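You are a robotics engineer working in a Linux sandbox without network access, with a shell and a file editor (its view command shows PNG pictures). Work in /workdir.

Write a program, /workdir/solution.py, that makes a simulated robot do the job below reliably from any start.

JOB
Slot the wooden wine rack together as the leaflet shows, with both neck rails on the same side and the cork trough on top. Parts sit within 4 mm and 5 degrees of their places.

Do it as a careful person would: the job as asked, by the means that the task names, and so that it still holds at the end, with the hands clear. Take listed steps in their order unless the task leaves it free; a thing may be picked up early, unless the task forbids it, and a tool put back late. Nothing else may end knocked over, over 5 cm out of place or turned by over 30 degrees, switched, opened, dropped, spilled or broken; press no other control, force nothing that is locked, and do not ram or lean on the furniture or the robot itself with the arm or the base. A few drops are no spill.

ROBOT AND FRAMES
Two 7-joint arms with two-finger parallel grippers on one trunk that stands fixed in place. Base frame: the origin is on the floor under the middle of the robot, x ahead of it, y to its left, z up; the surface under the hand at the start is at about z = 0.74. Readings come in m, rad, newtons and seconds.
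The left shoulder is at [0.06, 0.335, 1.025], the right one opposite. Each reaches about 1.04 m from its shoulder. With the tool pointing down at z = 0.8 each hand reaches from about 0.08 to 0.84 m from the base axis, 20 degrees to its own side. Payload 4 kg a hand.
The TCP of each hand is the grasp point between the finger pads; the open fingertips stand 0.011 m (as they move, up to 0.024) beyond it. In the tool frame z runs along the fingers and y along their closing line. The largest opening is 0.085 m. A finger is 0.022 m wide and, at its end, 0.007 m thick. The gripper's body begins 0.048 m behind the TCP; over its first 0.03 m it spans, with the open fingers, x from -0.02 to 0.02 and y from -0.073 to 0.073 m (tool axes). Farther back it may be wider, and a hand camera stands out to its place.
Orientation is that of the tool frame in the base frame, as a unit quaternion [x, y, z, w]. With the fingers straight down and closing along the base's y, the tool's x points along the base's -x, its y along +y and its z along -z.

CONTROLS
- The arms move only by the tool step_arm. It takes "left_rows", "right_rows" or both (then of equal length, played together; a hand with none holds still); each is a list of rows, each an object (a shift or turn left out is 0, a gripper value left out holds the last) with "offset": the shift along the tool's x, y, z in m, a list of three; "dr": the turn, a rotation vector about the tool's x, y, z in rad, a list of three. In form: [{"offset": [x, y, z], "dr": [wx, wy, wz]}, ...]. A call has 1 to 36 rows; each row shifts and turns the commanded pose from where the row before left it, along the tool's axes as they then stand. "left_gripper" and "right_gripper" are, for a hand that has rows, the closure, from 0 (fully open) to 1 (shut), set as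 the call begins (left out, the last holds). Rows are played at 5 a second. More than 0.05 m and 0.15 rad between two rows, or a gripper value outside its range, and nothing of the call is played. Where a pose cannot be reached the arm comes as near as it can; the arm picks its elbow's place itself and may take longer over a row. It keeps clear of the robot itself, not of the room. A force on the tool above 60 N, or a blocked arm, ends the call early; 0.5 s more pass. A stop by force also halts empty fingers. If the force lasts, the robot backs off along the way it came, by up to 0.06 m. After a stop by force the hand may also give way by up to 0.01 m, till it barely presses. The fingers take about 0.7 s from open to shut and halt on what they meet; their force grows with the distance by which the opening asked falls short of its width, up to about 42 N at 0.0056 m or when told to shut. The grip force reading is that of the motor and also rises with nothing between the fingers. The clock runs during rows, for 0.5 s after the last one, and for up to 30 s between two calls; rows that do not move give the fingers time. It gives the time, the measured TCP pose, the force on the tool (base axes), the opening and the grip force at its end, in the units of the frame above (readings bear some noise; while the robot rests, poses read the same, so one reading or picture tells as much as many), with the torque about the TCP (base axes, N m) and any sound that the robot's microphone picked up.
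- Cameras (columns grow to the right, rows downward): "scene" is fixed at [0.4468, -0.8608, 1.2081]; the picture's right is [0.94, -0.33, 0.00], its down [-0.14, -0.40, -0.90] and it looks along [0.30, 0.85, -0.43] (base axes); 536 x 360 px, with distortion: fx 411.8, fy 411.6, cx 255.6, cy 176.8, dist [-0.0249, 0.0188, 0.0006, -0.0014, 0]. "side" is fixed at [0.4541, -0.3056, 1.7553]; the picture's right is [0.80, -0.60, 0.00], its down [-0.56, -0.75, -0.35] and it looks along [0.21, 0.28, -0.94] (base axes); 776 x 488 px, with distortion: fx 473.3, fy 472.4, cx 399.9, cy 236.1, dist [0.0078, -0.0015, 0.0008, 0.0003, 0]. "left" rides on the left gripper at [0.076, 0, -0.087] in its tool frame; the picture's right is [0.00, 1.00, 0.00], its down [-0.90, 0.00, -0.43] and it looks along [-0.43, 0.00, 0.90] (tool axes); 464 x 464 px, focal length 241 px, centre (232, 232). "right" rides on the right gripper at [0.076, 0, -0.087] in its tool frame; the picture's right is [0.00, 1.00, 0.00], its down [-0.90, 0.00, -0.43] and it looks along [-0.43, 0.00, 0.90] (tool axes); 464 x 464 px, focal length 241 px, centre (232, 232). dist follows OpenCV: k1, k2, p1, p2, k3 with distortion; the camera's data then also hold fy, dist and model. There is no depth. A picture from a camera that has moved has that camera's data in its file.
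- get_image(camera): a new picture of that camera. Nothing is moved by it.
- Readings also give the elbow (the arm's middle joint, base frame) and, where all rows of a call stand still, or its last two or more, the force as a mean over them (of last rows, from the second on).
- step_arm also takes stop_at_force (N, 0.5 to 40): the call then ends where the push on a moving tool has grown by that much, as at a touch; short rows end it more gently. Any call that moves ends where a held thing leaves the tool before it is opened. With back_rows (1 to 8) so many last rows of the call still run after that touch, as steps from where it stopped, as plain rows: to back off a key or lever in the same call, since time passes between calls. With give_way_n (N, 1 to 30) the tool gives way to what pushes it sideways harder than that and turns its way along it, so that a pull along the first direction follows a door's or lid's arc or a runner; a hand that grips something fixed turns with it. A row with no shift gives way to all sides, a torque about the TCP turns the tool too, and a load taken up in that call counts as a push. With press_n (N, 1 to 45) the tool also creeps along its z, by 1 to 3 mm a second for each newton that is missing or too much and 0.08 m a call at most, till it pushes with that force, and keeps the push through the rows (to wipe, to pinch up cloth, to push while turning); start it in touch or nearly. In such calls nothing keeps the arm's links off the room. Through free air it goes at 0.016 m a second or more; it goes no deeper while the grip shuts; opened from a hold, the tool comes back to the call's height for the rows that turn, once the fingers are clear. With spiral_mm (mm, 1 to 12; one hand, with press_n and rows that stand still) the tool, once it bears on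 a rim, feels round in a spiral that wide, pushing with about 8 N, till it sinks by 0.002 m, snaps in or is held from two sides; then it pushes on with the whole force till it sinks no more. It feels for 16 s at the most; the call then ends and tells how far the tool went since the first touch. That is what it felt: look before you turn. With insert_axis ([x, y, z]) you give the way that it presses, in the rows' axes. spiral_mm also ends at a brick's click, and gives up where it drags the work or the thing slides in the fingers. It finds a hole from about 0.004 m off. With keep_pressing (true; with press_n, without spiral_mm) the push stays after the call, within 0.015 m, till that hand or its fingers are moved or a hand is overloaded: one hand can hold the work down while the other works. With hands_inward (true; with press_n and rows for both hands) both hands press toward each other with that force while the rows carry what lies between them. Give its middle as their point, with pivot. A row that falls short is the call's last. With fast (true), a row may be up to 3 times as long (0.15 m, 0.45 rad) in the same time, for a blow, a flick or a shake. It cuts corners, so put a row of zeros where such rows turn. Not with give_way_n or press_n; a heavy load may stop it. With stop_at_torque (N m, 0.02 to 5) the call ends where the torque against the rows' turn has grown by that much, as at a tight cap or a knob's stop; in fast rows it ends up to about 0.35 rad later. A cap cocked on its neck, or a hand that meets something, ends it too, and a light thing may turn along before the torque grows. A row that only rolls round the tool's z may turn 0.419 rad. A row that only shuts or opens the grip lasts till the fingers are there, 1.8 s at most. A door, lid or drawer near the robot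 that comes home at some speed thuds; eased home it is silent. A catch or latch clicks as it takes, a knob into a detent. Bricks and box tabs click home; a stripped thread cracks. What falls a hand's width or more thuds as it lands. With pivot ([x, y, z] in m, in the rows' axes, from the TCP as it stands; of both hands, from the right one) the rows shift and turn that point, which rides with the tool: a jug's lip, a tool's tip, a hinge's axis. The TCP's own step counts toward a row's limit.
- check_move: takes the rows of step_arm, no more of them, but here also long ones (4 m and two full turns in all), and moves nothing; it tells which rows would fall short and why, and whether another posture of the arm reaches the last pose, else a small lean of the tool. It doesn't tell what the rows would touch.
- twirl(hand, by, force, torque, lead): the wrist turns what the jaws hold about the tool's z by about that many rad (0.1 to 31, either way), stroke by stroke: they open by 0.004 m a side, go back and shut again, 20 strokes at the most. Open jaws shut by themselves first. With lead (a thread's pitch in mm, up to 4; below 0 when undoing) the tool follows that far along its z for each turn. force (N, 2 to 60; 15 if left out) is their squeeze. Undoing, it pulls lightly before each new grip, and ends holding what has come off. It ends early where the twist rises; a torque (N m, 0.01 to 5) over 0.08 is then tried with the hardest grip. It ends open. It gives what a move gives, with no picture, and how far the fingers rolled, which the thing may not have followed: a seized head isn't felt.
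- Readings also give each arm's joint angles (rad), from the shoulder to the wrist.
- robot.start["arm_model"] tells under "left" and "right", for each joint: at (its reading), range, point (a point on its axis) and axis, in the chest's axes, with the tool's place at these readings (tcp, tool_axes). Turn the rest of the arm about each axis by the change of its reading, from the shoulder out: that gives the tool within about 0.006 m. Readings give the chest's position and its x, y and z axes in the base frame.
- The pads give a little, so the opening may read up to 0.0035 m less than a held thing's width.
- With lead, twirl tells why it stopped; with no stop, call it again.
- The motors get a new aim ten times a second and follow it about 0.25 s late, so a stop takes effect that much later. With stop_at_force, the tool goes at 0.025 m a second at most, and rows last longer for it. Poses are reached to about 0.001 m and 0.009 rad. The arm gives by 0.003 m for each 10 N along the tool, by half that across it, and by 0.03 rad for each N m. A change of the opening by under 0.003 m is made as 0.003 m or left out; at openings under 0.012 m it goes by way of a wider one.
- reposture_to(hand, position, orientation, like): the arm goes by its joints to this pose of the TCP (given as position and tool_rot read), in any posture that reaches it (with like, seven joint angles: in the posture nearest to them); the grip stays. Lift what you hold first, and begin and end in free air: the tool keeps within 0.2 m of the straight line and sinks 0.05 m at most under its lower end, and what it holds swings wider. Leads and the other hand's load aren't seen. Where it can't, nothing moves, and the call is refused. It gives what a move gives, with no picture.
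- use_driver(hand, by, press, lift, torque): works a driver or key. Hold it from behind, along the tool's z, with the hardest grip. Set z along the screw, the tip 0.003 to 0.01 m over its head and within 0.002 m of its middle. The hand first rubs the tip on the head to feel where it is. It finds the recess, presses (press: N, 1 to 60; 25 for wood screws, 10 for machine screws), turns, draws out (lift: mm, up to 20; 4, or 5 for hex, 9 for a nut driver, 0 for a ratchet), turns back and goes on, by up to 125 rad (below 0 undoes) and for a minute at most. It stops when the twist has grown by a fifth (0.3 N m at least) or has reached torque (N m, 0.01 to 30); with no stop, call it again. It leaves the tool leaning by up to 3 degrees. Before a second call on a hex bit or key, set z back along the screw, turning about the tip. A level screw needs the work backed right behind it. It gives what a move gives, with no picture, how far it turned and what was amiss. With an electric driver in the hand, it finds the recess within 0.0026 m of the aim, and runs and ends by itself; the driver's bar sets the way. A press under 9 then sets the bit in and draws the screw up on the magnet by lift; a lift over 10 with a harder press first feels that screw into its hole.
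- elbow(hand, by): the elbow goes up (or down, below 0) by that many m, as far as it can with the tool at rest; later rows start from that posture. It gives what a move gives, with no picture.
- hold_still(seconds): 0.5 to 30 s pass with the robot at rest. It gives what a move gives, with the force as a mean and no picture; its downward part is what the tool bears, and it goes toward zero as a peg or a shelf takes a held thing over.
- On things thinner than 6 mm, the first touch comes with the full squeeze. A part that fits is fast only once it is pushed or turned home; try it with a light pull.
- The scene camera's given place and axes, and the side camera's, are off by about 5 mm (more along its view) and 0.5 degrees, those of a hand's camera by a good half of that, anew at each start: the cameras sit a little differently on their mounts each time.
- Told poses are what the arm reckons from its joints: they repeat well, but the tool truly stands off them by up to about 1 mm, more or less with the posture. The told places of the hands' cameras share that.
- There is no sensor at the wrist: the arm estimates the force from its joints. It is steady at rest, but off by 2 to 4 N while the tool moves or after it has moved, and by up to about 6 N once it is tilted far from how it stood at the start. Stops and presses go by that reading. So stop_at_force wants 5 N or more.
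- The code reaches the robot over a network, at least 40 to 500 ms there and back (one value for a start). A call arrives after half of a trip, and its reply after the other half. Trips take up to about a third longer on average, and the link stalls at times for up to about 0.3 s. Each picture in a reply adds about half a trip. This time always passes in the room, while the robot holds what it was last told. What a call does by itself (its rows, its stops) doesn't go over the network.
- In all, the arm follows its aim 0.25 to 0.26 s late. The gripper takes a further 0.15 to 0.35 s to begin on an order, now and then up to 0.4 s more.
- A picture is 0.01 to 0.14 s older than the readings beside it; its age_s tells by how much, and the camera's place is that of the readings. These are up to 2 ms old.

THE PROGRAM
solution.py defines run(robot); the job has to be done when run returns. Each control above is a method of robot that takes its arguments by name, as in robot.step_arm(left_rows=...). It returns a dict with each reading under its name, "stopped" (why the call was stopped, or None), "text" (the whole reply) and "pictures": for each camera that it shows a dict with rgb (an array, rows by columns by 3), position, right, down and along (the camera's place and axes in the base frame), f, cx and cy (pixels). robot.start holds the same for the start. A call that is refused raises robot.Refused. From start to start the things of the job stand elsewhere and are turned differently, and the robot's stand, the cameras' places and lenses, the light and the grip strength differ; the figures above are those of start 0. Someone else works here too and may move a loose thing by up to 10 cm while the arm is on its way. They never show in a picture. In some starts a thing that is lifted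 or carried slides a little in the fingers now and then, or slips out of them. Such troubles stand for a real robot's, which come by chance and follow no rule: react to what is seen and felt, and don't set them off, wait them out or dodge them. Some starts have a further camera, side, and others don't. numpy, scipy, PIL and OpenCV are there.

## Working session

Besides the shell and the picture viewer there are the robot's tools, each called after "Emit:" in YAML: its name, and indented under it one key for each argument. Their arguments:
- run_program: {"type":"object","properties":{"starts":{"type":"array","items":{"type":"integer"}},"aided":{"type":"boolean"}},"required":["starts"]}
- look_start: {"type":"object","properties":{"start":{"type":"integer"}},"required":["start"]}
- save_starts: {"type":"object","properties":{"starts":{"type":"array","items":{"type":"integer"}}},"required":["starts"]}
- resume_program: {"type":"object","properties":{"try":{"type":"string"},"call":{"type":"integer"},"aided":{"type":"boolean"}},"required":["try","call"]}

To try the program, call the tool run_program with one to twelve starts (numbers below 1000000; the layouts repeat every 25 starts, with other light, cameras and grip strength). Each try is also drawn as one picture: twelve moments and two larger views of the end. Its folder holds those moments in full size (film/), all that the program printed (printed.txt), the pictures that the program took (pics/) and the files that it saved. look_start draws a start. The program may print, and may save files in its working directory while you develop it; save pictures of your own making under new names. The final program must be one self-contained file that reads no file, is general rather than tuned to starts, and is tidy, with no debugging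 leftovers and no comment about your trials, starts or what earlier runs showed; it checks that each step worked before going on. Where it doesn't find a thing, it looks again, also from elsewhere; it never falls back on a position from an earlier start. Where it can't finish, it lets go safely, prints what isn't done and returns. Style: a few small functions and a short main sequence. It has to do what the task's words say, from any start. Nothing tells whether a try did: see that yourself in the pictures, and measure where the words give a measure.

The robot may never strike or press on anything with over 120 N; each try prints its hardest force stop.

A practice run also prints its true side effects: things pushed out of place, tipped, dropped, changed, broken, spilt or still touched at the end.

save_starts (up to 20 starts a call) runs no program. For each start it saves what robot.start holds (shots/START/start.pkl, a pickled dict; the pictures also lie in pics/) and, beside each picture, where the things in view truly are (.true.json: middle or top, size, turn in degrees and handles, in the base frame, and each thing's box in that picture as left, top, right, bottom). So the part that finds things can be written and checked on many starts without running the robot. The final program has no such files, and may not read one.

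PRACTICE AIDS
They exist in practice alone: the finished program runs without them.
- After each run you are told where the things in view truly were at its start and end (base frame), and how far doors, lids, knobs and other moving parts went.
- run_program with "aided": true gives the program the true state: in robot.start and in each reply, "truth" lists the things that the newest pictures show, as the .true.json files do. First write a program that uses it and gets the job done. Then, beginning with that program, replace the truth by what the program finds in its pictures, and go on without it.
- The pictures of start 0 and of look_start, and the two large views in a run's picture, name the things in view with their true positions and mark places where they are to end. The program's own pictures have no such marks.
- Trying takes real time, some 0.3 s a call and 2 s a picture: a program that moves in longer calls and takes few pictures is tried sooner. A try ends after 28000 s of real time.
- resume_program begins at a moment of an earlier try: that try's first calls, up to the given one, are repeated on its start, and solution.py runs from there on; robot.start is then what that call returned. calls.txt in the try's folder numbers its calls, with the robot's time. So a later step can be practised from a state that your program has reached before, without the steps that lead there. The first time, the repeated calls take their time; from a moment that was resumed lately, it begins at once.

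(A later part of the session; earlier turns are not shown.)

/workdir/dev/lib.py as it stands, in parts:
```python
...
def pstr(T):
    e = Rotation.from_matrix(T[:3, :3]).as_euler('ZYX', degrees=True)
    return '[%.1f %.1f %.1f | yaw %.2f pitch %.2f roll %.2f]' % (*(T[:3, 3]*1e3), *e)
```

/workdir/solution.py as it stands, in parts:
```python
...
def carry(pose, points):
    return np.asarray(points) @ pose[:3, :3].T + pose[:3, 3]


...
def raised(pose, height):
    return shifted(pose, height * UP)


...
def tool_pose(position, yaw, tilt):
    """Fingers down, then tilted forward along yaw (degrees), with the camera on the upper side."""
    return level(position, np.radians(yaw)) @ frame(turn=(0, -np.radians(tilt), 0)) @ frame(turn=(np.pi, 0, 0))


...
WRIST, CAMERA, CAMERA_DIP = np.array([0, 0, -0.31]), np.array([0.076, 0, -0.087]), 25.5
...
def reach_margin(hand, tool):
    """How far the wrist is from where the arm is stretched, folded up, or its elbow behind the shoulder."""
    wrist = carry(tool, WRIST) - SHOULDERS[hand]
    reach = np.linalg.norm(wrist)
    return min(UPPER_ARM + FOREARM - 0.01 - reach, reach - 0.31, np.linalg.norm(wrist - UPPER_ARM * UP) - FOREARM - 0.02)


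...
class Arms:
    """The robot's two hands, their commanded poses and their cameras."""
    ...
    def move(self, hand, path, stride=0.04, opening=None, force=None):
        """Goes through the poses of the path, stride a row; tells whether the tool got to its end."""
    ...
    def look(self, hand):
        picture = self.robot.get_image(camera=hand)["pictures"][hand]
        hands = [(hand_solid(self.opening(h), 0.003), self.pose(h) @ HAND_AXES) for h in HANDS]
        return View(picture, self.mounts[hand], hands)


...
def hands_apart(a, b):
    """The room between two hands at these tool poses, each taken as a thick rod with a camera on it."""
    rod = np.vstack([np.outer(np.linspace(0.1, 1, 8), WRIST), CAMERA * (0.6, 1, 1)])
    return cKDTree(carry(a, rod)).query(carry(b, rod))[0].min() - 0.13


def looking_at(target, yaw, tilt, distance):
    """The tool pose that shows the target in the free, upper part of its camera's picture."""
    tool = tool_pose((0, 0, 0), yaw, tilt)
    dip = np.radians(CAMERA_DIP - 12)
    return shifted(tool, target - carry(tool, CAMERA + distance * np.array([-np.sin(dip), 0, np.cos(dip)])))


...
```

```bash
cd /workdir; cat dev/src/d_arms.py dev/src/e_task.py dev/src/z_dev.py
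```

```text
# ------------------------------------------------------------------ the arms

SHOULDERS = {"left": np.array([0.06, 0.335, 1.025]), "right": np.array([0.06, -0.335, 1.025])}
WRIST, CAMERA, CAMERA_DIP = np.array([0, 0, -0.31]), np.array([0.076, 0, -0.087]), 25.5
UPPER_ARM, FOREARM = 0.421, 0.314


def reach_margin(hand, tool):
    """How far the wrist is from where the arm is stretched, folded up, or its elbow behind the shoulder."""
    wrist = carry(tool, WRIST) - SHOULDERS[hand]
    reach = np.linalg.norm(wrist)
    return min(UPPER_ARM + FOREARM - 0.01 - reach, reach - 0.31, np.linalg.norm(wrist - UPPER_ARM * UP) - FOREARM - 0.02)


def poses_along(start, path, stride):
    poses = [start]
    for goal in path:
        origin = poses[-1]
        shift, turn = gap(origin, goal)
        count = max(1, int(np.ceil(max(shift, 0.3 * turn) / stride - 1e-6)))
        poses += [between(origin, goal, (i + 1) / count) for i in range(count)]
    return poses


def rows_through(poses):
    steps = [step_between(a, b) for a, b in zip(poses, poses[1:])]
    return [{"offset": step[:3].tolist(), "dr": step[3:].tolist()} for step in steps]


class Arms:
    """The robot's two hands, their commanded poses and their cameras."""

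    def __init__(self, robot):
        self.robot, self.reading = robot, robot.start
        self.aims = {hand: self.pose(hand) for hand in HANDS}
        self.mounts = {hand: Unknown(np.eye(4), spread(0.003, 0.006)) for hand in HANDS}

    def pose(self, hand):
        return frame(self.reading[hand + "_position"], Rotation.from_quat(self.reading[hand + "_tool_rot"]).as_rotvec())

    def opening(self, hand):
        return self.reading[hand + "_opening"]

    def move(self, hand, path, stride=0.04, opening=None, force=None):
        """Goes through the poses of the path, stride a row; tells whether the tool got to its end."""
        poses = poses_along(self.aims[hand], path, stride)
        options = {} if force is None else {"stop_at_force": force}
        if opening is not None:
            options[hand + "_gripper"] = float(np.clip(1 - opening / FULL_OPENING, 0, 1))
        for first in range(0, len(poses) - 1, 35):
            leg = poses[first:first + 36]
            self.reading = self.robot.step_arm(**{hand + "_rows": rows_through(leg + leg[-1:])}, **options)
            shift, turn = gap(leg[-1], self.pose(hand))
            if self.reading["stopped"] or shift > 0.006 or turn > 0.04:
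                self.aims[hand] = self.pose(hand)
                return False
            self.aims[hand] = between(leg[-1], self.pose(hand), 0.25)
        return True

    def grip(self, hand, opening):
        closure = float(np.clip(1 - opening / FULL_OPENING, 0, 1))
        self.reading = self.robot.step_arm(**{hand + "_rows": [{}], hand + "_gripper": closure})

    def look(self, hand):
        picture = self.robot.get_image(camera=hand)["pictures"][hand]
        hands = [(hand_solid(self.opening(h), 0.003), self.pose(h) @ HAND_AXES) for h in HANDS]
        return View(picture, self.mounts[hand], hands)


# ------------------------------------------------------------------ keeping clear

def hand_points(opening):
    """Points on the gripper, the wrist and the camera, in the tool frame."""
    housing = CAMERA + np.array(list(itertools.product((-0.02, 0.02), (-0.025, 0, 0.025), (-0.03, 0.01))))
    return np.vstack([carry(HAND_AXES, hand_solid(opening).edge_points(0.008)[0]), housing])


def clearance(points, poses, parts):
    """How near the points, carried to each of the poses, come to the parts or the table."""
    swept = np.vstack([carry(pose, points) for pose in poses])
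    return min([swept[:, 2].min() - TABLE_Z] + [part.shape.distance(carry(inverse(part.pose), swept)).min() for part in parts])


def hands_apart(a, b):
    """The room between two hands at these tool poses, each taken as a thick rod with a camera on it."""
    rod = np.vstack([np.outer(np.linspace(0.1, 1, 8), WRIST), CAMERA * (0.6, 1, 1)])
    return cKDTree(carry(a, rod)).query(carry(b, rod))[0].min() - 0.13


def looking_at(target, yaw, tilt, distance):
    """The tool pose that shows the target in the free, upper part of its camera's picture."""
    tool = tool_pose((0, 0, 0), yaw, tilt)
    dip = np.radians(CAMERA_DIP - 12)
    return shifted(tool, target - carry(tool, CAMERA + distance * np.array([-np.sin(dip), 0, np.cos(dip)])))


# ------------------------------------------------------------------ the job

QUARTER = np.pi / 2
RAIL_Z, SIDE_Z, TIER, TROUGH_Z = 0.023, 0.085, 0.124, 0.269
STEPS = [(kind, level((x, y, z), yaw)) for lift in (0, TIER) for kind, x, y, z, yaw in (
    ("neck rail", -RAIL_AT, 0, RAIL_Z + lift, QUARTER), ("belly rail", RAIL_AT, 0, RAIL_Z + lift, QUARTER),
    ("side", 0, -SIDE_AT, SIDE_Z + lift, 0), ("side", 0, SIDE_AT, SIDE_Z + lift, 0))]
STEPS.append(("trough", level((0, 0, TROUGH_Z), QUARTER)))
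RACK_YAW = np.radians(60)
GRIP_DEPTH = {"plinth": -0.004, "neck rail": 0.008, "belly rail": 0.010, "side": 0.014, "trough": -0.003}
IN_HAND = [0.005, 0.001, 0.005, 0.01, 0.1, 0.01]


class Setback(Exception):
    """A step that didn't work out."""


def width_of(part):
    return 0.050 if part.kind == "trough" else THICK


def grasps(part):
    """Tool poses, in the part's frame, that take it from above over its middle, each with a cost."""
    for y in (-SIDE_AT, SIDE_AT) if part.kind == "plinth" else (0,):
        for yaw, tilt in itertools.product((0, 180), (40, 45, 35, 50, 30)):
            point = (-0.005 * np.cos(np.radians(yaw)), y, part.shape.high[2] - GRIP_DEPTH[part.kind])
            yield tool_pose(point, yaw, tilt), abs(tilt - 38) * 0.0005


class Job:
    def __init__(self, robot):
        self.arms = Arms(robot)
        self.parts, self.fixtures, self.rack = [], [], []

    def around(self, *parts):
        return [other for other in self.parts + self.fixtures if other not in parts]

    # -------- moving about

    def travel(self, hand, goal, opening=None, load=None):
        """Up, across and down to the goal, high enough for the hand and its load to clear everything."""
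        start = self.arms.aims[hand]
        points = hand_points(max(opening or 0, self.arms.opening(hand)))
        if load:
            points = np.vstack([points, carry(inverse(start), load.points[::3])])
        things = [thing for thing in self.parts + self.fixtures if thing is not load]
        for height in max(start[2, 3], goal[2, 3]) + np.arange(0, 0.4, 0.015):
            over = [raised(pose, height - pose[2, 3]) for pose in (start, goal)]
            if clearance(points, [raised(pose, -0.012) for pose in poses_along(over[0], over[1:], 0.02)], things) > 0.008:
                break
        path = [pose for pose, end in zip(over, (start, goal)) if gap(pose, end)[0] > 0.001] + [goal]
        if load or path[0] is not over[0]:
            arrived = self.arms.move(hand, path, 0.03 if load else 0.04, opening)
        else:
            arrived = self.arms.move(hand, path[:1]) and self.arms.move(hand, path[1:], opening=opening)
        if not arrived:
            raise Setback(f"the {hand} hand didn't get there: {self.arms.reading['stopped']}")

    def lookout(self, hand, target, facing, avoid):
        """A pose from which the hand sees the target, about along facing, clear of the other hand's poses."""
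        points = hand_points(FULL_OPENING)
        options = itertools.product(range(-90, 91, 15), (55, 45, 35), (0.30, 0.34, 0.38, 0.44))
        for turn, tilt, distance in sorted(options, key=lambda o: abs(o[0]) + 2 * (55 - o[1]) + 300 * o[2]):
            pose = looking_at(target, facing + turn, tilt, distance)
            if (reach_margin(hand, pose) > 0.03 and (hand == "right" or facing + turn > -35)
                    and all(hands_apart(pose, other) > 0.06 for other in avoid)
                    and clearance(points, [pose], self.around()) > 0.03):
                return pose
        return self.rest_pose(hand)

    def rest_pose(self, hand):
        return tool_pose((0.58, 0.32 if hand == "left" else -0.42, 1.10), 0, 20)

    # -------- finding things

    def survey(self):
        arms, views = self.arms, []
        for hand in HANDS:
            way = np.sign(arms.reading[hand + "_joint angles"][6]) * (-1 if hand == "left" else 1)
            start = raised(arms.aims[hand], 1.08 - arms.aims[hand][2, 3])
            arms.move(hand, [start @ frame(turn=(0, 0, way * QUARTER * k)) for k in (1, 2)], 0.044)
        for hand, stops in (("left", [((0.60, 0.15, 1.10), 0, 25), ((0.66, 0.14, 0.95), -60, 45), ((0.66, 0.22, 0.95), 35, 15), ((0.56, 0.24, 0.98), -10, 45)]),
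                            ("right", [((0.60, -0.30, 1.10), 0, 25), ((0.66, -0.36, 0.98), -45, 25), ((0.66, -0.26, 0.98), 60, 45), ((0.60, -0.22, 0.98), 10, 45)])):
            for stop in stops:
                arms.move(hand, [tool_pose(*stop)])
                views.append(arms.look(hand))
        self.parts, self.board = TRUTH(self.arms.robot)
        cameras = [view.wobble for view in views] + list(arms.mounts.values())
        fit(views, [([part], ANY_WAY if part.kind == "trough" else [0.003, 0.003, 0.001, 0.003, 0.003, 0.02]) for part in self.parts],
            reaches=(8, 6, 4, 2.5), cameras=cameras)
        self.fixtures = [self.board]
        for part in self.parts:
            if part.kind[-4:] in ("rail", "side"):
                holder = Part(part.kind[-4:] + " holder", part.pose)
                holder.pose = level((*part.centre[:2], BOARD_Z + holder.shape.high[2]), heading(part.pose))
                self.fixtures.append(holder)
        LOG("survey", self.parts, views, self.around())

    def confirm(self, views, part, how=ANY_WAY, reaches=(8, 6, 4, 2.5)):
        fit(views, [([part], how)], self.around(part), reaches)
        LOG("confirm", [part], views, self.around())
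        return agreement(views, part, self.around(part))[0] > 0.6

    # -------- handling

    def plan(self, part, target):
        """The hand, the grasp and the way round of the target that are easiest to reach."""
        points, options = hand_points(width_of(part) + 0.016), []
        for hand, (grasp, cost), goal in itertools.product(HANDS, grasps(part), (target, target @ HALF_TURN)):
            ends = [part.pose @ grasp, goal @ grasp]
            margin = min(reach_margin(hand, raised(pose, lift)) for pose in ends for lift in (0, 0.05))
            if margin > 0 and gap(*ends)[1] < 2:
                room = clearance(points, ends[:1], self.around(part))
                options.append((min(margin, 0.05) + 5 * min(room, 0.008) - cost, hand, grasp, goal))
        if not options:
            raise Setback(f"the {part.kind} is out of reach")
        return max(options, key=lambda option: option[0])[1:]

    def pick(self, hand, part, grasp):
        arms = self.arms
        self.travel(hand, raised(part.pose @ grasp, 0.07), width_of(part) + 0.016)
        if not self.confirm([arms.look(hand)], part, spread(0.003, 0.01)):
            raise Setback(f"the {part.kind} isn't where it was")
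        arms.move(hand, [raised(part.pose @ grasp, 0.035)], 0.02)
        if not arms.move(hand, [part.pose @ grasp], 0.005, force=10):
            raise Setback(f"the fingers met something over the {part.kind}")
        arms.grip(hand, 0)
        if abs(arms.opening(hand) - width_of(part)) > 0.004:
            raise Setback(f"the {part.kind} isn't in the fingers")

    def set_plinth(self):
        arms = self.arms
        plinth = next(part for part in self.parts if part.kind == "plinth")
        self.rack = [plinth]
        target = level((*carry(self.board.pose, (-0.018, 0.002, 0))[:2], plinth.centre[2]), RACK_YAW)
        hand, grasp, goal = self.plan(plinth, target)
        arms.move(OTHER[hand], [self.rest_pose(OTHER[hand])])
        self.pick(hand, plinth, grasp)
        held = inverse(plinth.pose) @ arms.aims[hand]
        centred = shifted(plinth.pose, target[:3, 3] - plinth.centre)
        slide = [plinth.pose, centred] + poses_along(centred, [goal], 0.03)[1:]
        arms.move(hand, [raised(pose @ held, 0.004) for pose in slide], 0.012)
        arms.move(hand, [goal @ held], 0.002)
        arms.grip(hand, THICK + 0.016)
        plinth.pose = target
        arms.move(hand, [raised(arms.aims[hand], 0.12)])
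        if not self.confirm([arms.look(hand)], plinth, RESTING, (12, 8, 6, 4, 2.5)):
            raise Setback("the plinth isn't where it was put")

    def measure(self, hand, part, held):
        """Fits the held part and the rack to both cameras' pictures; gives the part's pose in the tool."""
        views = [self.arms.look(h) for h in (hand, OTHER[hand])]
        part.pose = self.arms.pose(hand) @ held
        fit(views, [([part], IN_HAND), (self.rack, RESTING)], self.around(), (10, 6, 4, 2.5), [views[1].wobble])
        LOG("measure", [part] + self.rack, views, self.around(), held=step_between(held, inverse(self.arms.pose(hand)) @ part.pose))
        if agreement(views, part, self.around(part))[0] < 0.55:
            raise Setback(f"the {part.kind} isn't seen in the hand")
        return inverse(self.arms.pose(hand)) @ part.pose

    def add(self, kind, place):
        arms, plinth = self.arms, self.rack[0]
        part = min((p for p in self.parts if p.kind == kind and p not in self.rack), key=lambda p: gap(p.pose, plinth.pose)[0])
        hand, grasp, goal = self.plan(part, plinth.pose @ place)
        place = inverse(plinth.pose) @ goal
        engaged = TROUGH_DEPTH if kind == "trough" else 2 * SLOT_DEPTH
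        facing = np.degrees(RACK_YAW) - (0 if hand == "left" else 90)
        busy = poses_along(raised(part.pose @ grasp, 0.1), [raised(goal @ grasp, 0.06), goal @ grasp], 0.04)
        self.travel(OTHER[hand], self.lookout(OTHER[hand], goal[:3, 3] + 0.015 * UP, facing, busy + [arms.aims[hand]]), FULL_OPENING)
        self.pick(hand, part, grasp)
        held = inverse(arms.pose(hand)) @ part.pose
        self.travel(hand, raised(goal, engaged + 0.022) @ inverse(held), load=part)
        held = self.measure(hand, part, held)
        for attempt in range(4):
            arms.move(hand, [raised(plinth.pose @ place, h) @ inverse(held) for h in (engaged + 0.018, engaged + 0.004)], 0.005)
            held = self.measure(hand, part, held)
            LOG("above", [], [], [], off=step_between(plinth.pose @ place, part.pose))
            arms.move(hand, [raised(plinth.pose @ place, h) @ inverse(held) for h in (engaged + 0.001, -0.0005)], 0.002, force=12)
            held = self.measure(hand, part, held)
            LOG("down", [], [], [], off=step_between(plinth.pose @ place, part.pose))
            if gap(plinth.pose @ place, part.pose)[0] < 0.003:
                break
            arms.move(hand, [raised(arms.aims[hand], engaged + 0.015)], 0.01)
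        else:
            raise Setback(f"the {kind} doesn't go in")
        arms.grip(hand, width_of(part) + 0.016)
        arms.move(hand, [raised(arms.aims[hand], 0.06)], 0.02)
        views = [arms.look(h) for h in (hand, OTHER[hand])]
        fit(views, [([part], spread(0.003, 0.03)), (self.rack, RESTING)], self.around(), (4, 3, 2.5), [views[1].wobble])
        LOG("seated", [part] + self.rack, views, self.around(), off=step_between(plinth.pose @ place, part.pose))
        self.rack.append(part)


def run(robot):
    job = Job(robot)
    try:
        job.survey()
        job.set_plinth()
        for kind, place in STEPS:
            job.add(kind, place)
    except Setback as setback:
        print("Not done:", setback)
        for hand in HANDS:
            job.arms.look(hand)
        robot.get_image(camera="scene")


# ---- dev only
import pickle, time, traceback
_calls, _out, _truth = [], [], {}
def _p(T):
    e = Rotation.from_matrix(T[:3, :3]).as_euler('ZYX', degrees=True)
    return '[%.1f %.1f %.1f|%.1f %.1f %.1f]' % (*(T[:3, 3]*1e3), *e)
def LOG(tag, parts=(), views=(), others=(), **kw):
    s = '#%d %s' % (len(_calls), tag)
    for p in parts[:10 if tag == 'survey' else 2]:
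        s += ' %s %s' % (p.kind, _p(p.pose))
        if len(views): s += ' ' + '/'.join('%.2f(%d)' % agreement(v, p, others) for v in ([[v] for v in views] if len(views) < 3 else [views]))
    for k, v in kw.items():
        s += ' %s=%s' % (k, np.round(v*1e3, 1).tolist() if isinstance(v, np.ndarray) else v)
    _out.append(s)
def TRUTH(robot):
    parts, board = [], None
    for t in _truth.values():
        k = {'rack plinth': 'plinth', 'rack side': 'side', 'cork trough': 'trough'}.get(t['name'], t['name'])
        if k in SHAPES and not any(np.linalg.norm(p.centre-t['centre']) < .02 for p in parts):
            parts.append(Part(k, level(t['centre'], np.radians(t['yaw']+(90 if k == 'plinth' else 0)))))
    r = min([p for p in parts if p.kind == 'neck rail'], key=lambda p: p.centre[1])
    return parts, Part('board', level((*carry(r.pose, (0.01, -0.175, 0))[:2], 0.7445), heading(r.pose)))
class _Spy:
    def __init__(self, robot): self._r = robot; self.start = robot.start; self.Refused = robot.Refused
    def __getattr__(self, name):
        def call(**kw):
            try: r = getattr(self._r, name)(**kw)
            except self._r.Refused as e:
                _calls.append((name, kw, {'refused': str(e)})); _out.append('REFUSED %s %s' % (name, e)); raise
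            _calls.append((name, kw, {k: ({c: {a: b for a, b in p.items() if a != 'rgb'} for c, p in v.items()} if k == 'pictures' else v) for k, v in r.items()}))
            for t in r.get('truth') or []: _truth[(t['name'], tuple(t['centre']))] = t
            if 'left_position' in r:
                h = 'left' if 'left_rows' in kw or kw.get('hand') == 'left' else 'right'
                T = frame(r[h+'_position'], Rotation.from_quat(r[h+'_tool_rot']).as_rotvec())
                extra = [l for l in r['text'].split('\n') if not l.startswith(('time', 'left_', 'right_', 'chest', 'left joints', 'right joints'))]
                _out.append('  %d t%.0f %s %s n%d %s F%s o%.1f g%.0f e%s %s' % (len(_calls), r['time'], name[:4], h[0], len(kw.get(h+'_rows', [])), _p(T), r[h+'_wrist_force'], r[h+'_opening']*1e3, r[h+'_finger_force'], np.round(r[h+'_elbow'], 2).tolist(), ' '.join(extra)[:200]))
            return r
        return call
_run = run
def run(robot):
    t = time.time()
    try: _run(_Spy(robot))
    except Exception: _out.append(traceback.format_exc()); print(traceback.format_exc()[-600:])
    if type(robot).__name__ != 'Replay':
        open('log.txt', 'w').write('\n'.join(_out)+'\n')
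        pickle.dump(({k: v for k, v in robot.start.items() if k != 'pictures'}, _calls), open('calls.pkl', 'wb'))
    print('real', round(time.time()-t), 'cpu', round(time.process_time()))
```

```bash
cd /workdir; ls runs/007_start0/pics | tail -12; cat dev/lib.py; cat dev/src/c_search.py
```

```text
103_right.json
103_right.png
106_left.json
106_left.png
107_right.json
107_right.png
109_left.json
109_left.png
110_right.json
110_right.png
111_scene.json
111_scene.png
import glob, pickle, json, time, os, sys
for _f in sorted(glob.glob('/workdir/dev/src/[a-y]_*.py')):
    exec(compile(open(_f).read(), _f, 'exec'))
np.set_printoptions(precision=2, suppress=True, linewidth=170)
def tool_of(r, h):
    T = frame(r[h+'_position']); T[:3, :3] = Rotation.from_quat(r[h+'_tool_rot']).as_matrix(); return T
def load_views(path):
    L = pickle.load(open(path, 'rb'))
    mounts = {h: Unknown(np.eye(4), spread(0.003, 0.006)) for h in HANDS}
    views = []
    for h, r, s in L:
        hands = [(hand_solid(s[k+'_opening'], 0.003), tool_of(s, k) @ HAND_AXES) for k in HANDS]
        v = View(r['pictures'][h], mounts[h], hands); v.rgb = r['pictures'][h]['rgb']; v.hand = h; views.append(v)
    return views, mounts
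def true_parts(start):
    th = {}
    for f in glob.glob(f'/workdir/shots/{start%25}/pics/*.true.json'):
        for t in json.load(open(f))['things']: th[(t['name'], tuple(t['centre']))] = t
    out = []
    for t in sorted(th.values(), key=lambda t: t['centre'][1]):
        k = {'rack plinth': 'plinth', 'rack side': 'side', 'cork trough': 'trough'}.get(t['name'], t['name'])
        if k in SHAPES: out.append(Part(k, level(t['centre'], np.radians(t['yaw']+(90 if k == 'plinth' else 0)))))
    return out
def draw(v, parts, s=2, hide=None):
    rgb = np.clip(np.exp(v.image)-40, 0, 255)
    im = cv2.resize((255*(rgb[:, :, ::-1]/255)**0.8).astype('u1'), None, fx=s, fy=s, interpolation=cv2.INTER_CUBIC)
    for p in parts:
        _, px, n = v.edges_of(p, list({*parts, *(hide or [])}))
        if not len(px): continue
        o, st = v.steps_near(px, n, 2.5); ok = ((np.abs(o) < 1) & (st > np.maximum(.05, .4*st[:, :1]))).any(1)
        for q, k in zip(px, ok):
            cv2.circle(im, tuple(np.round(((q+0.5)*s-0.5)*16).astype(int).tolist()), 14, (0, 255, 0) if k else (0, 0, 255), -1, cv2.LINE_AA, 4)
    return im
def sheet(ims, cols, path='/tmp/a.png'):
    ims = list(ims)
    while len(ims) % cols: ims.append(ims[0]*0)
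    cv2.imwrite(path, np.vstack([np.hstack(ims[i:i+cols]) for i in range(0, len(ims), cols)]))
def pstr(T):
    e = Rotation.from_matrix(T[:3, :3]).as_euler('ZYX', degrees=True)
    return '[%.1f %.1f %.1f | yaw %.2f pitch %.2f roll %.2f]' % (*(T[:3, 3]*1e3), *e)


# ------------------------------------------------------------------ searching for parts

def edge_field(view, blur):
    """Each pixel's edge direction as a complex number of twice its angle; 0 where there is none."""
    smooth = cv2.GaussianBlur(view.image, (0, 0), 0.7)
    slope = (cv2.Sobel(smooth, -1, 0, 1) - 1j * cv2.Sobel(smooth, -1, 1, 0)) / 8
    field = (slope ** 2).sum(2)
    field /= np.abs(field) + 0.04 ** 2
    rows, columns = field.shape
    grid = np.mgrid[2:rows:4, 2:columns:4].reshape(2, -1).T[:, ::-1]
    free = view.sees(carry(view.pose, 0.2 * np.c_[(grid - view.centre) / view.focal, np.ones(len(grid))]))
    field *= cv2.resize(free.reshape(len(range(2, rows, 4)), -1).astype(np.float32), (columns, rows))
    field = cv2.GaussianBlur(np.dstack([field.real, field.imag]), (0, 0), blur)
    return np.pad(field[..., 0] + 1j * field[..., 1], 1)


def edge_scores(view, field, shape, attitude, positions):
    """How well the shape's edges follow the picture's, in one attitude at each of the positions."""
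    pick = np.flatnonzero(shape.outward @ attitude[2, :3] > 0.3)
    pick = pick[np.linspace(0, len(pick) - 1, 70).astype(int)]
    to_camera = inverse(view.pose)
    turn = (to_camera @ attitude)[:3, :3]
    x, y, z = (carry(to_camera, positions).T[:, :, None] + (turn @ shape.points[pick].T)[:, None]).astype(np.float32)
    dx, dy, dz = (turn @ shape.tangents[pick].T).astype(np.float32)
    z = np.maximum(z, 0.01)
    x, y = x / z, y / z
    along = (dx - x * dz) + 1j * (dy - y * dz)
    columns = np.clip(view.focal * x + view.centre[0] + 1.5, 0, field.shape[1] - 1).astype(int)
    rows = np.clip(view.focal * y + view.centre[1] + 1.5, 0, field.shape[0] - 1).astype(int)
    return ((field[rows, columns] * np.conj(along * along)).real / (np.abs(along) ** 2 + 0.02)).mean(1)


def likely_poses(views, shape, attitudes, positions, count):
    """The best few distinct poses among all attitudes at all positions."""
    fields = [edge_field(view, 1.3) for view in views]
    scores = np.array([sum(edge_scores(view, field, shape, attitude, positions + attitude[:3, 3])
                           for view, field in zip(views, fields)) for attitude in attitudes])
    poses = []
    for flat in np.argsort(-scores, axis=None)[:150 * count]:
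        a, p = np.unravel_index(flat, scores.shape)
        pose = shifted(attitudes[a], positions[p])
        if len(poses) < count and not any(alike(pose, known, 0.011, 0.15) for known in poses):
            poses.append(pose)
    return poses


def alike(a, b, shift, turn):
    """Whether two poses of a part are about the same; every part looks the same turned end for end."""
    return np.linalg.norm(a[:3, 3] - b[:3, 3]) < shift and min(gap(a, b)[1], gap(a, b @ HALF_TURN)[1]) < turn


def overlap(part, other):
    return other.shape.holds(carry(inverse(other.pose) @ part.pose, part.shape.points - 0.003 * part.shape.outward)).sum() > 5


def floor_grid(low, high, spacing=0.006):
    x, y = np.mgrid[low[0]:high[0]:spacing, low[1]:high[1]:spacing]
    return np.c_[x.ravel(), y.ravel(), np.zeros(x.size)]


def standing(kind):
    """A part's upright attitudes on the board."""
    return [level(UP * (BOARD_Z - SHAPES[kind].low[2]), yaw) for yaw in np.radians(np.arange(0, 180, 4))]


RESTING = [0.01, 0.01, 0.002, 0.01, 0.01, 0.05]
ANY_WAY = spread(0.01, 0.1)


def find_standing(views, kinds, count, known, low, high):
    """Up to count parts of these kinds that stand between two corners and aren't yet known."""
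    candidates = []
    for pose in likely_poses(views, SHAPES[kinds[0]], standing(kinds[0]), floor_grid(low, high), 8 + 6 * count):
        for kind in kinds:
            part = Part(kind, pose)
            if not any(overlap(part, other) for other in known):
                fit(views, [([part], ANY_WAY if kind == "trough" else RESTING)], known, reaches=(6, 4, 3, 2.5))
                candidates.append(part)
    found = []
    while candidates and len(found) < count:
        best = max(candidates, key=lambda part: evidence(views, part, known + found))
        found.append(best)
        candidates = [part for part in candidates if not overlap(part, best) and not alike(part.pose, best.pose, 0.02, 0.3)]
    return found


def evidence(views, part, others):
    share, points = agreement(views, part, others)
    return (share - 0.4) * np.sqrt(points)
```

```bash
cd /workdir; python3 -c "
import cv2,numpy as np
a=[cv2.imread('runs/007_start0/pics/%s.png'%n) for n in ['064_left','065_right']]
a=[cv2.resize(i,None,fx=2,fy=2,interpolation=cv2.INTER_CUBIC) for i in a]
cv2.imwrite('/tmp/a.png',np.hstack(a))
" || ls runs/007_start0/pics
```

```text
000_left.json
000_left.png
000_right.json
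000_right.png
000_scene.json
000_scene.png
000_side.json
000_side.png
006_left.json
006_left.png
008_left.json
008_left.png
011_left.json
011_left.png
013_left.json
013_left.png
015_right.json
015_right.png
018_right.json
018_right.png
020_right.json
020_right.png
023_right.json
023_right.png
027_left.json
027_left.png
039_left.json
039_left.png
043_left.json
043_left.png
049_left.json
049_left.png
050_right.json
050_right.png
053_left.json
053_left.png
054_right.json
054_right.png
056_left.json
056_left.png
057_right.json
057_right.png
061_left.json
061_left.png
062_right.json
062_right.png
068_left.json
068_left.png
074_left.json
074_left.png
075_right.json
075_right.png
078_left.json
078_left.png
079_right.json
079_right.png
081_left.json
081_left.png
082_right.json
082_right.png
086_left.json
086_left.png
087_right.json
087_right.png
090_left.json
090_left.png
091_right.json
091_right.png
094_left.json
094_left.png
095_right.json
095_right.png
098_left.json
098_left.png
099_right.json
099_right.png
102_left.json
102_left.png
103_right.json
103_right.png
106_left.json
106_left.png
107_right.json
107_right.png
109_left.json
109_left.png
110_right.json
110_right.png
111_scene.json
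111_scene.png[ WARN:0@0.007] global loadsave.cpp:275 findDecoder imread_('runs/007_start0/pics/064_left.png'): can't open/read file: check file path/integrity
[ WARN:0@0.008] global loadsave.cpp:275 findDecoder imread_('runs/007_start0/pics/065_right.png'): can't open/read file: check file path/integrity
Traceback (most recent call last):
  File "<string>", line 4, in <module>
    a=[cv2.resize(i,None,fx=2,fy=2,interpolation=cv2.INTER_CUBIC) for i in a]
       ~~~~~~~~~~^^^^^^^^^^^^^^^^^^^^^^^^^^^^^^^^^^^^^^^^^^^^^^^^
cv2.error: OpenCV(4.12.0) /io/opencv/modules/imgproc/src/resize.cpp:4208: error: (-215:Assertion failed) !ssize.empty() in function 'resize'
```

View /tmp/a.png

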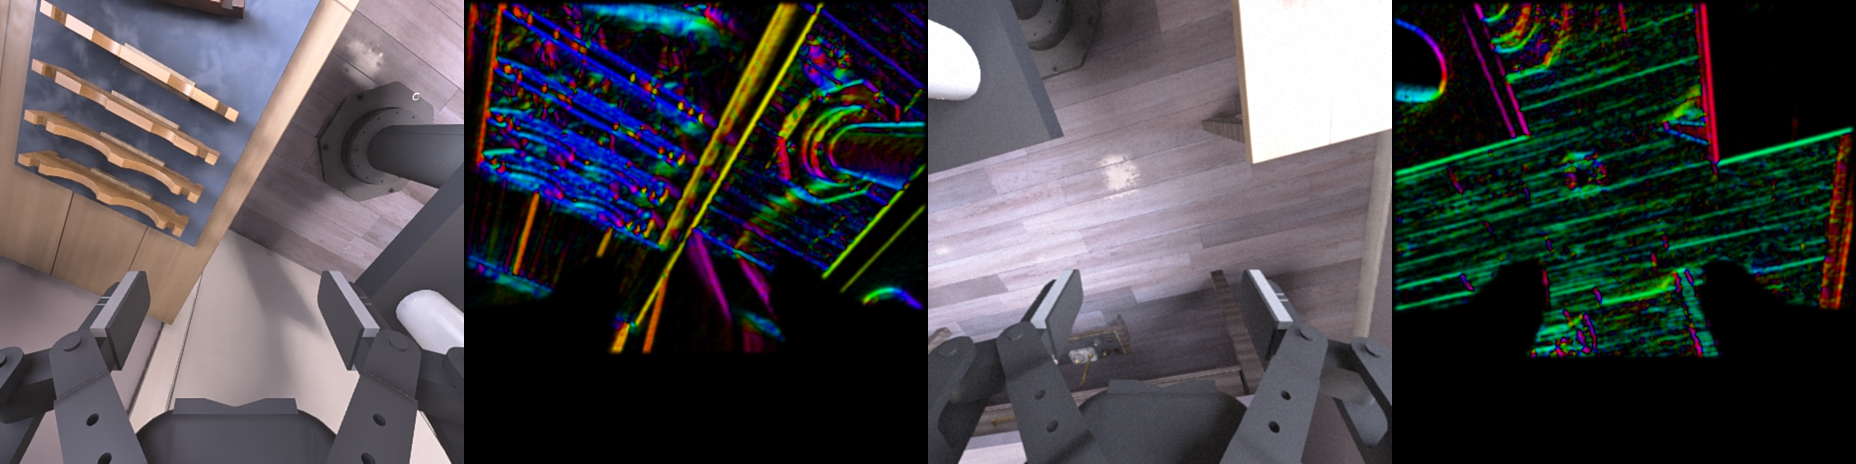

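```bash
cd /workdir; python3 -c "
import cv2,numpy as np
a=[cv2.imread('runs/007_start0/pics/%s.png'%n) for n in ['081_left','082_right']]
a=[cv2.resize(i,None,fx=2,fy=2,interpolation=cv2.INTER_CUBIC) for i in a]
cv2.imwrite('/tmp/a.png',np.hstack(a))
"; cat runs/007_start0/calls.txt | sed -n 55,70p | cut -c1-150
```

```text
55 97.8 s step_arm
56 99.1 s step_arm
57 102.4 s step_arm
58 102.6 s get_image
59 102.9 s get_image
60 105.0 s step_arm
61 105.2 s get_image
62 105.5 s get_image
63 109.6 s step_arm
64 109.8 s get_image
65 110.1 s get_image
66 112.0 s step_arm
67 113.9 s step_arm
68 114.1 s get_image
69 114.3 s get_image
70 118.5 s step_arm
```

View /tmp/a.png

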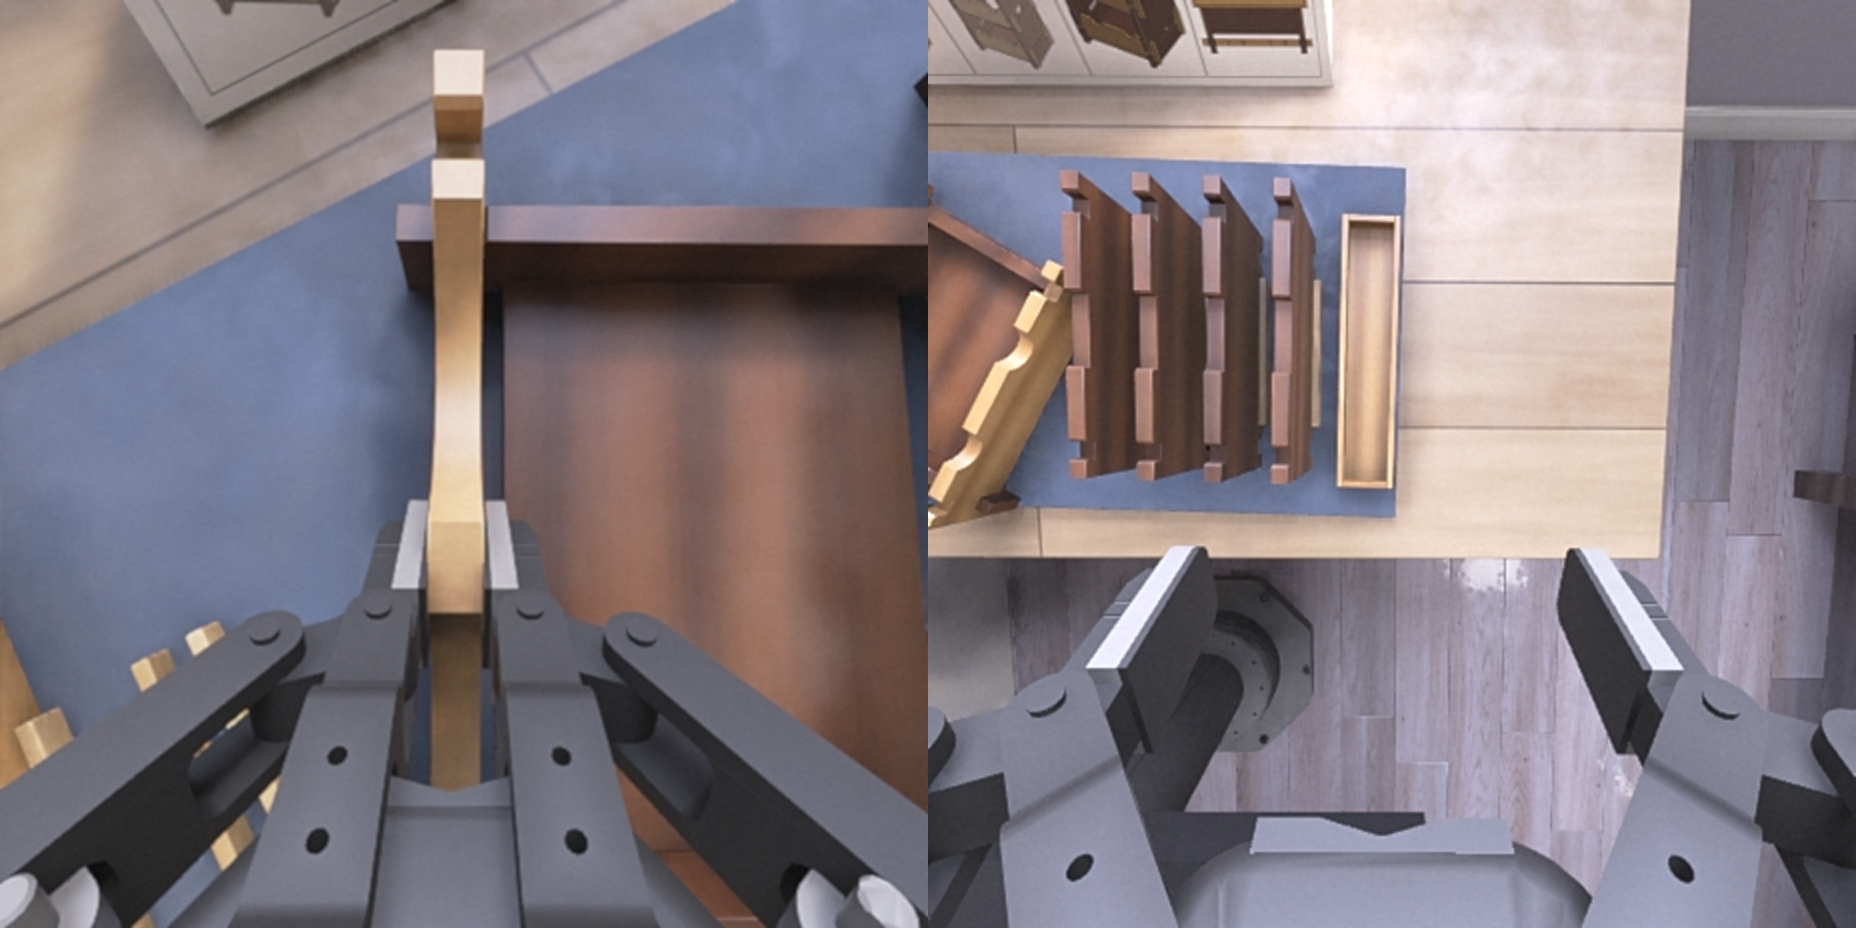

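```bash
cd /workdir; ls runs/007_start0 runs/007_start0/film; python3 -c "
import cv2,numpy as np,glob
f=sorted(glob.glob('runs/007_start0/film/*'))
print([(x,cv2.imread(x).shape) for x in f[-4:]])
"
```

```text
runs/007_start0:
calls.pkl
calls.txt
film
film.png
log.txt
pics
printed.txt
solution.py

runs/007_start0/film:
00_0s.png
01_11s.png
02_26s.png
03_40s.png
04_54s.png
05_66s.png
06_82s.png
07_94s.png
08_105s.png
09_118s.png
10_136s.png
11_140s.png
[('runs/007_start0/film/08_105s.png', (400, 640, 3)), ('runs/007_start0/film/09_118s.png', (400, 640, 3)), ('runs/007_start0/film/10_136s.png', (400, 640, 3)), ('runs/007_start0/film/11_140s.png', (400, 640, 3))]
```

```bash
cd /workdir; python3 -c "
import cv2,numpy as np,glob
a=cv2.imread('runs/007_start0/film/09_118s.png'); b=cv2.imread('runs/007_start0/pics/111_scene.png')
a=cv2.resize(a,None,fx=2,fy=2,interpolation=cv2.INTER_CUBIC)
cv2.imwrite('/tmp/a.png',a)
"
```

```text
(no output)
```

View /tmp/a.png

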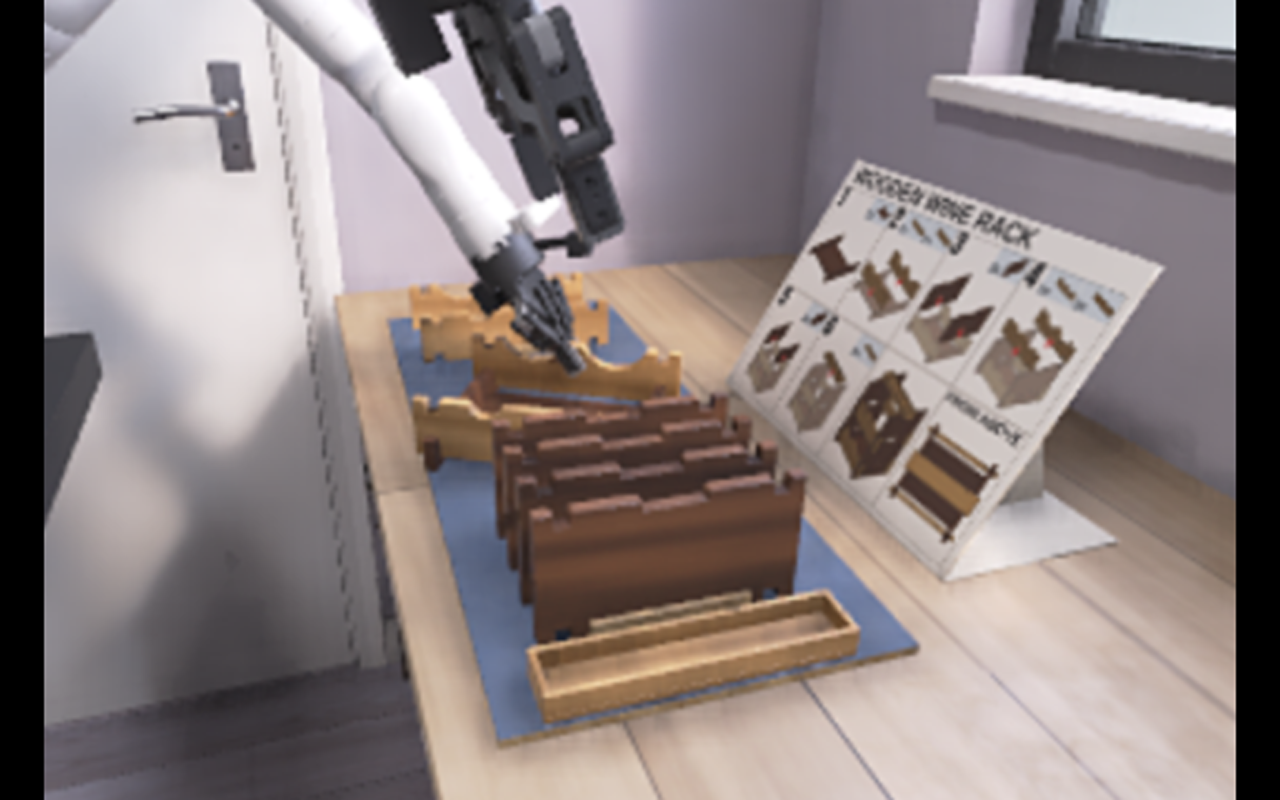

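```bash
cd /workdir; cat dev/build.py; cat > dev/exp.py <<'E'
# usage: exp.py snippet.py  -> solution.py = sources + snippet (defines run) + dev wrapper
import sys,glob
src=''.join(open(f).read() for f in sorted(glob.glob('/workdir/dev/src/[a-y]_*.py')))
open('/workdir/solution.py','w').write(src+'\n\n'+open(sys.argv[1]).read()+open('/workdir/dev/src/z_dev.py').read())
E
cat > /tmp/e1.py <<'E'
def run(robot):
    arms = Arms(robot)
    arms.move('right', [tool_pose((0.55,-0.25,1.05),45,45), looking_at(np.array([.635,.096,.78]), 80, 62, 0.27)])
    arms.look('right')
    for k in range(4):
        arms.move('left', [raised(arms.aims['left'], -0.003)], 0.001)
        arms.look('right')
E
python3 dev/exp.py /tmp/e1.py; python3 - <<'E'
exec(open('/workdir/dev/lib.py').read())
p=looking_at(np.array([.635,.096,.78]), 80, 62, 0.27); print(pstr(p), reach_margin('right',p), hands_apart(p, tool_pose((.718,.049,.809),-30,31.7)), carry(p,CAMERA))
E
```

```text
import glob, sys, re
dev = len(sys.argv) > 1
s = ''.join(open(f).read() for f in sorted(glob.glob('/workdir/dev/src/[a-y]_*.py')))
if dev: s += open('/workdir/dev/src/z_dev.py').read()
else: s = re.sub(r'(?m)^ *LOG\(.*\n', '', s)
open('/workdir/solution.py', 'w').write(s); compile(s, 'solution.py', 'exec'); print(len(s.split('\n')), 'lines')
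[607.0 -62.6 851.0 | yaw 80.00 pitch -62.00 roll 180.00] 0.19031915729819787 0.04803632208014311 [ 0.6  -0.1   0.96]
```

Emit:
resume_program:
  try: "007_start0"
  call: 63
  aided: true

```text
start 0: the program ran to its end; ended at 121 s after 10 calls; force stops 0; side effects: rack belly0 is still touched; picture: runs/008_start0/film.png
truly, at the start (base frame, m): rack plinth middle [0.718, -0.031, 0.766], turned -92.0 degrees; neck rail middle [0.693, 0.145, 0.779], turned -2.0 degrees; belly rail middle [0.696, 0.265, 0.779], turned -2.0 degrees; rack side middle [0.684, -0.2, 0.805], turned -2.0 degrees; rack side middle [0.683, -0.248, 0.805], turned -2.0 degrees; neck rail middle [0.694, 0.205, 0.779], turned -2.0 degrees; belly rail middle [0.698, 0.325, 0.779], turned -2.0 degrees; rack side middle [0.681, -0.296, 0.805], turned -2.0 degrees; rack side middle [0.68, -0.344, 0.805], turned -2.0 degrees; cork trough middle [0.679, -0.401, 0.761], turned -2.0 degrees; door lever middle [0.339, 0.572, 1.021], turned to -0.0 degrees (shut 0.0, open 40.0); blue work board middle [0.698, -0.03, 0.752], turned -92.0 degrees
truly, at the end (base frame, m): rack plinth middle [0.68, -0.028, 0.766], turned -30.0 degrees; neck rail middle [0.637, -0.1, 0.789], turned -30.0 degrees; belly rail middle [0.724, 0.045, 0.789], turned -30.0 degrees; rack side middle [0.684, -0.2, 0.805], turned -2.0 degrees; rack side middle [0.683, -0.248, 0.805], turned -2.0 degrees; neck rail middle [0.695, 0.205, 0.779], turned -2.0 degrees; belly rail middle [0.698, 0.325, 0.779], turned -2.0 degrees; rack side middle [0.681, -0.296, 0.805], turned -2.0 degrees; rack side middle [0.68, -0.344, 0.805], turned -2.0 degrees; cork trough middle [0.679, -0.401, 0.761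], turned -2.0 degrees; blue work board middle [0.698, -0.03, 0.752], turned -92.0 degrees; wine rack leaflet middle [1.014, -0.158, 0.873], turned -90.0 degrees
truly, parts that move: door lever turns from 0 (shut) to 40 (open) degrees: -0 at the start, -0 to -0 on the way, -0 at the end
real 36 cpu 1
```

```bash
cd /workdir; cat runs/008_start0/log.txt; ls runs/008_start0/pics | grep png; python3 -c "
import cv2,numpy as np,glob
f=sorted(glob.glob('runs/008_start0/pics/*right.png'))[-5:]
a=[cv2.resize(cv2.imread(x)[100:300,132:332],None,fx=3,fy=3,interpolation=cv2.INTER_CUBIC) for x in f]
a.append(cv2.resize(cv2.imread(f[0]),(600,600)))
cv2.imwrite('/tmp/a.png',np.vstack([np.hstack(a[:3]),np.hstack(a[3:])]))
"
```

```text
  1 t114 step r n15 [608.2 -61.6 851.4|79.5 -62.2 -179.5] F[0.4, 1.7, 3.2] o85.3 g0 e[0.4, -0.53, 1.17] 
  3 t116 step l n4 [718.2 49.0 808.8|-30.1 -32.3 -179.7] F[-5.2, 5.1, 11.8] o12.0 g42 e[0.37, 0.22, 1.29] 
  5 t118 step l n4 [718.2 49.0 808.7|-30.1 -32.5 -179.8] F[-6.1, 5.4, 14.8] o12.0 g42 e[0.37, 0.22, 1.29] 
  7 t119 step l n4 [718.2 49.0 808.7|-30.1 -32.6 -179.7] F[-7.5, 5.9, 17.4] o12.0 g42 e[0.37, 0.22, 1.29] 
  9 t121 step l n4 [718.3 49.0 808.6|-30.3 -32.7 -179.7] F[-9.1, 6.6, 20.5] o12.0 g42 e[0.37, 0.22, 1.29] 
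084_right.png
086_right.png
088_right.png
090_right.png
093_right.png
```

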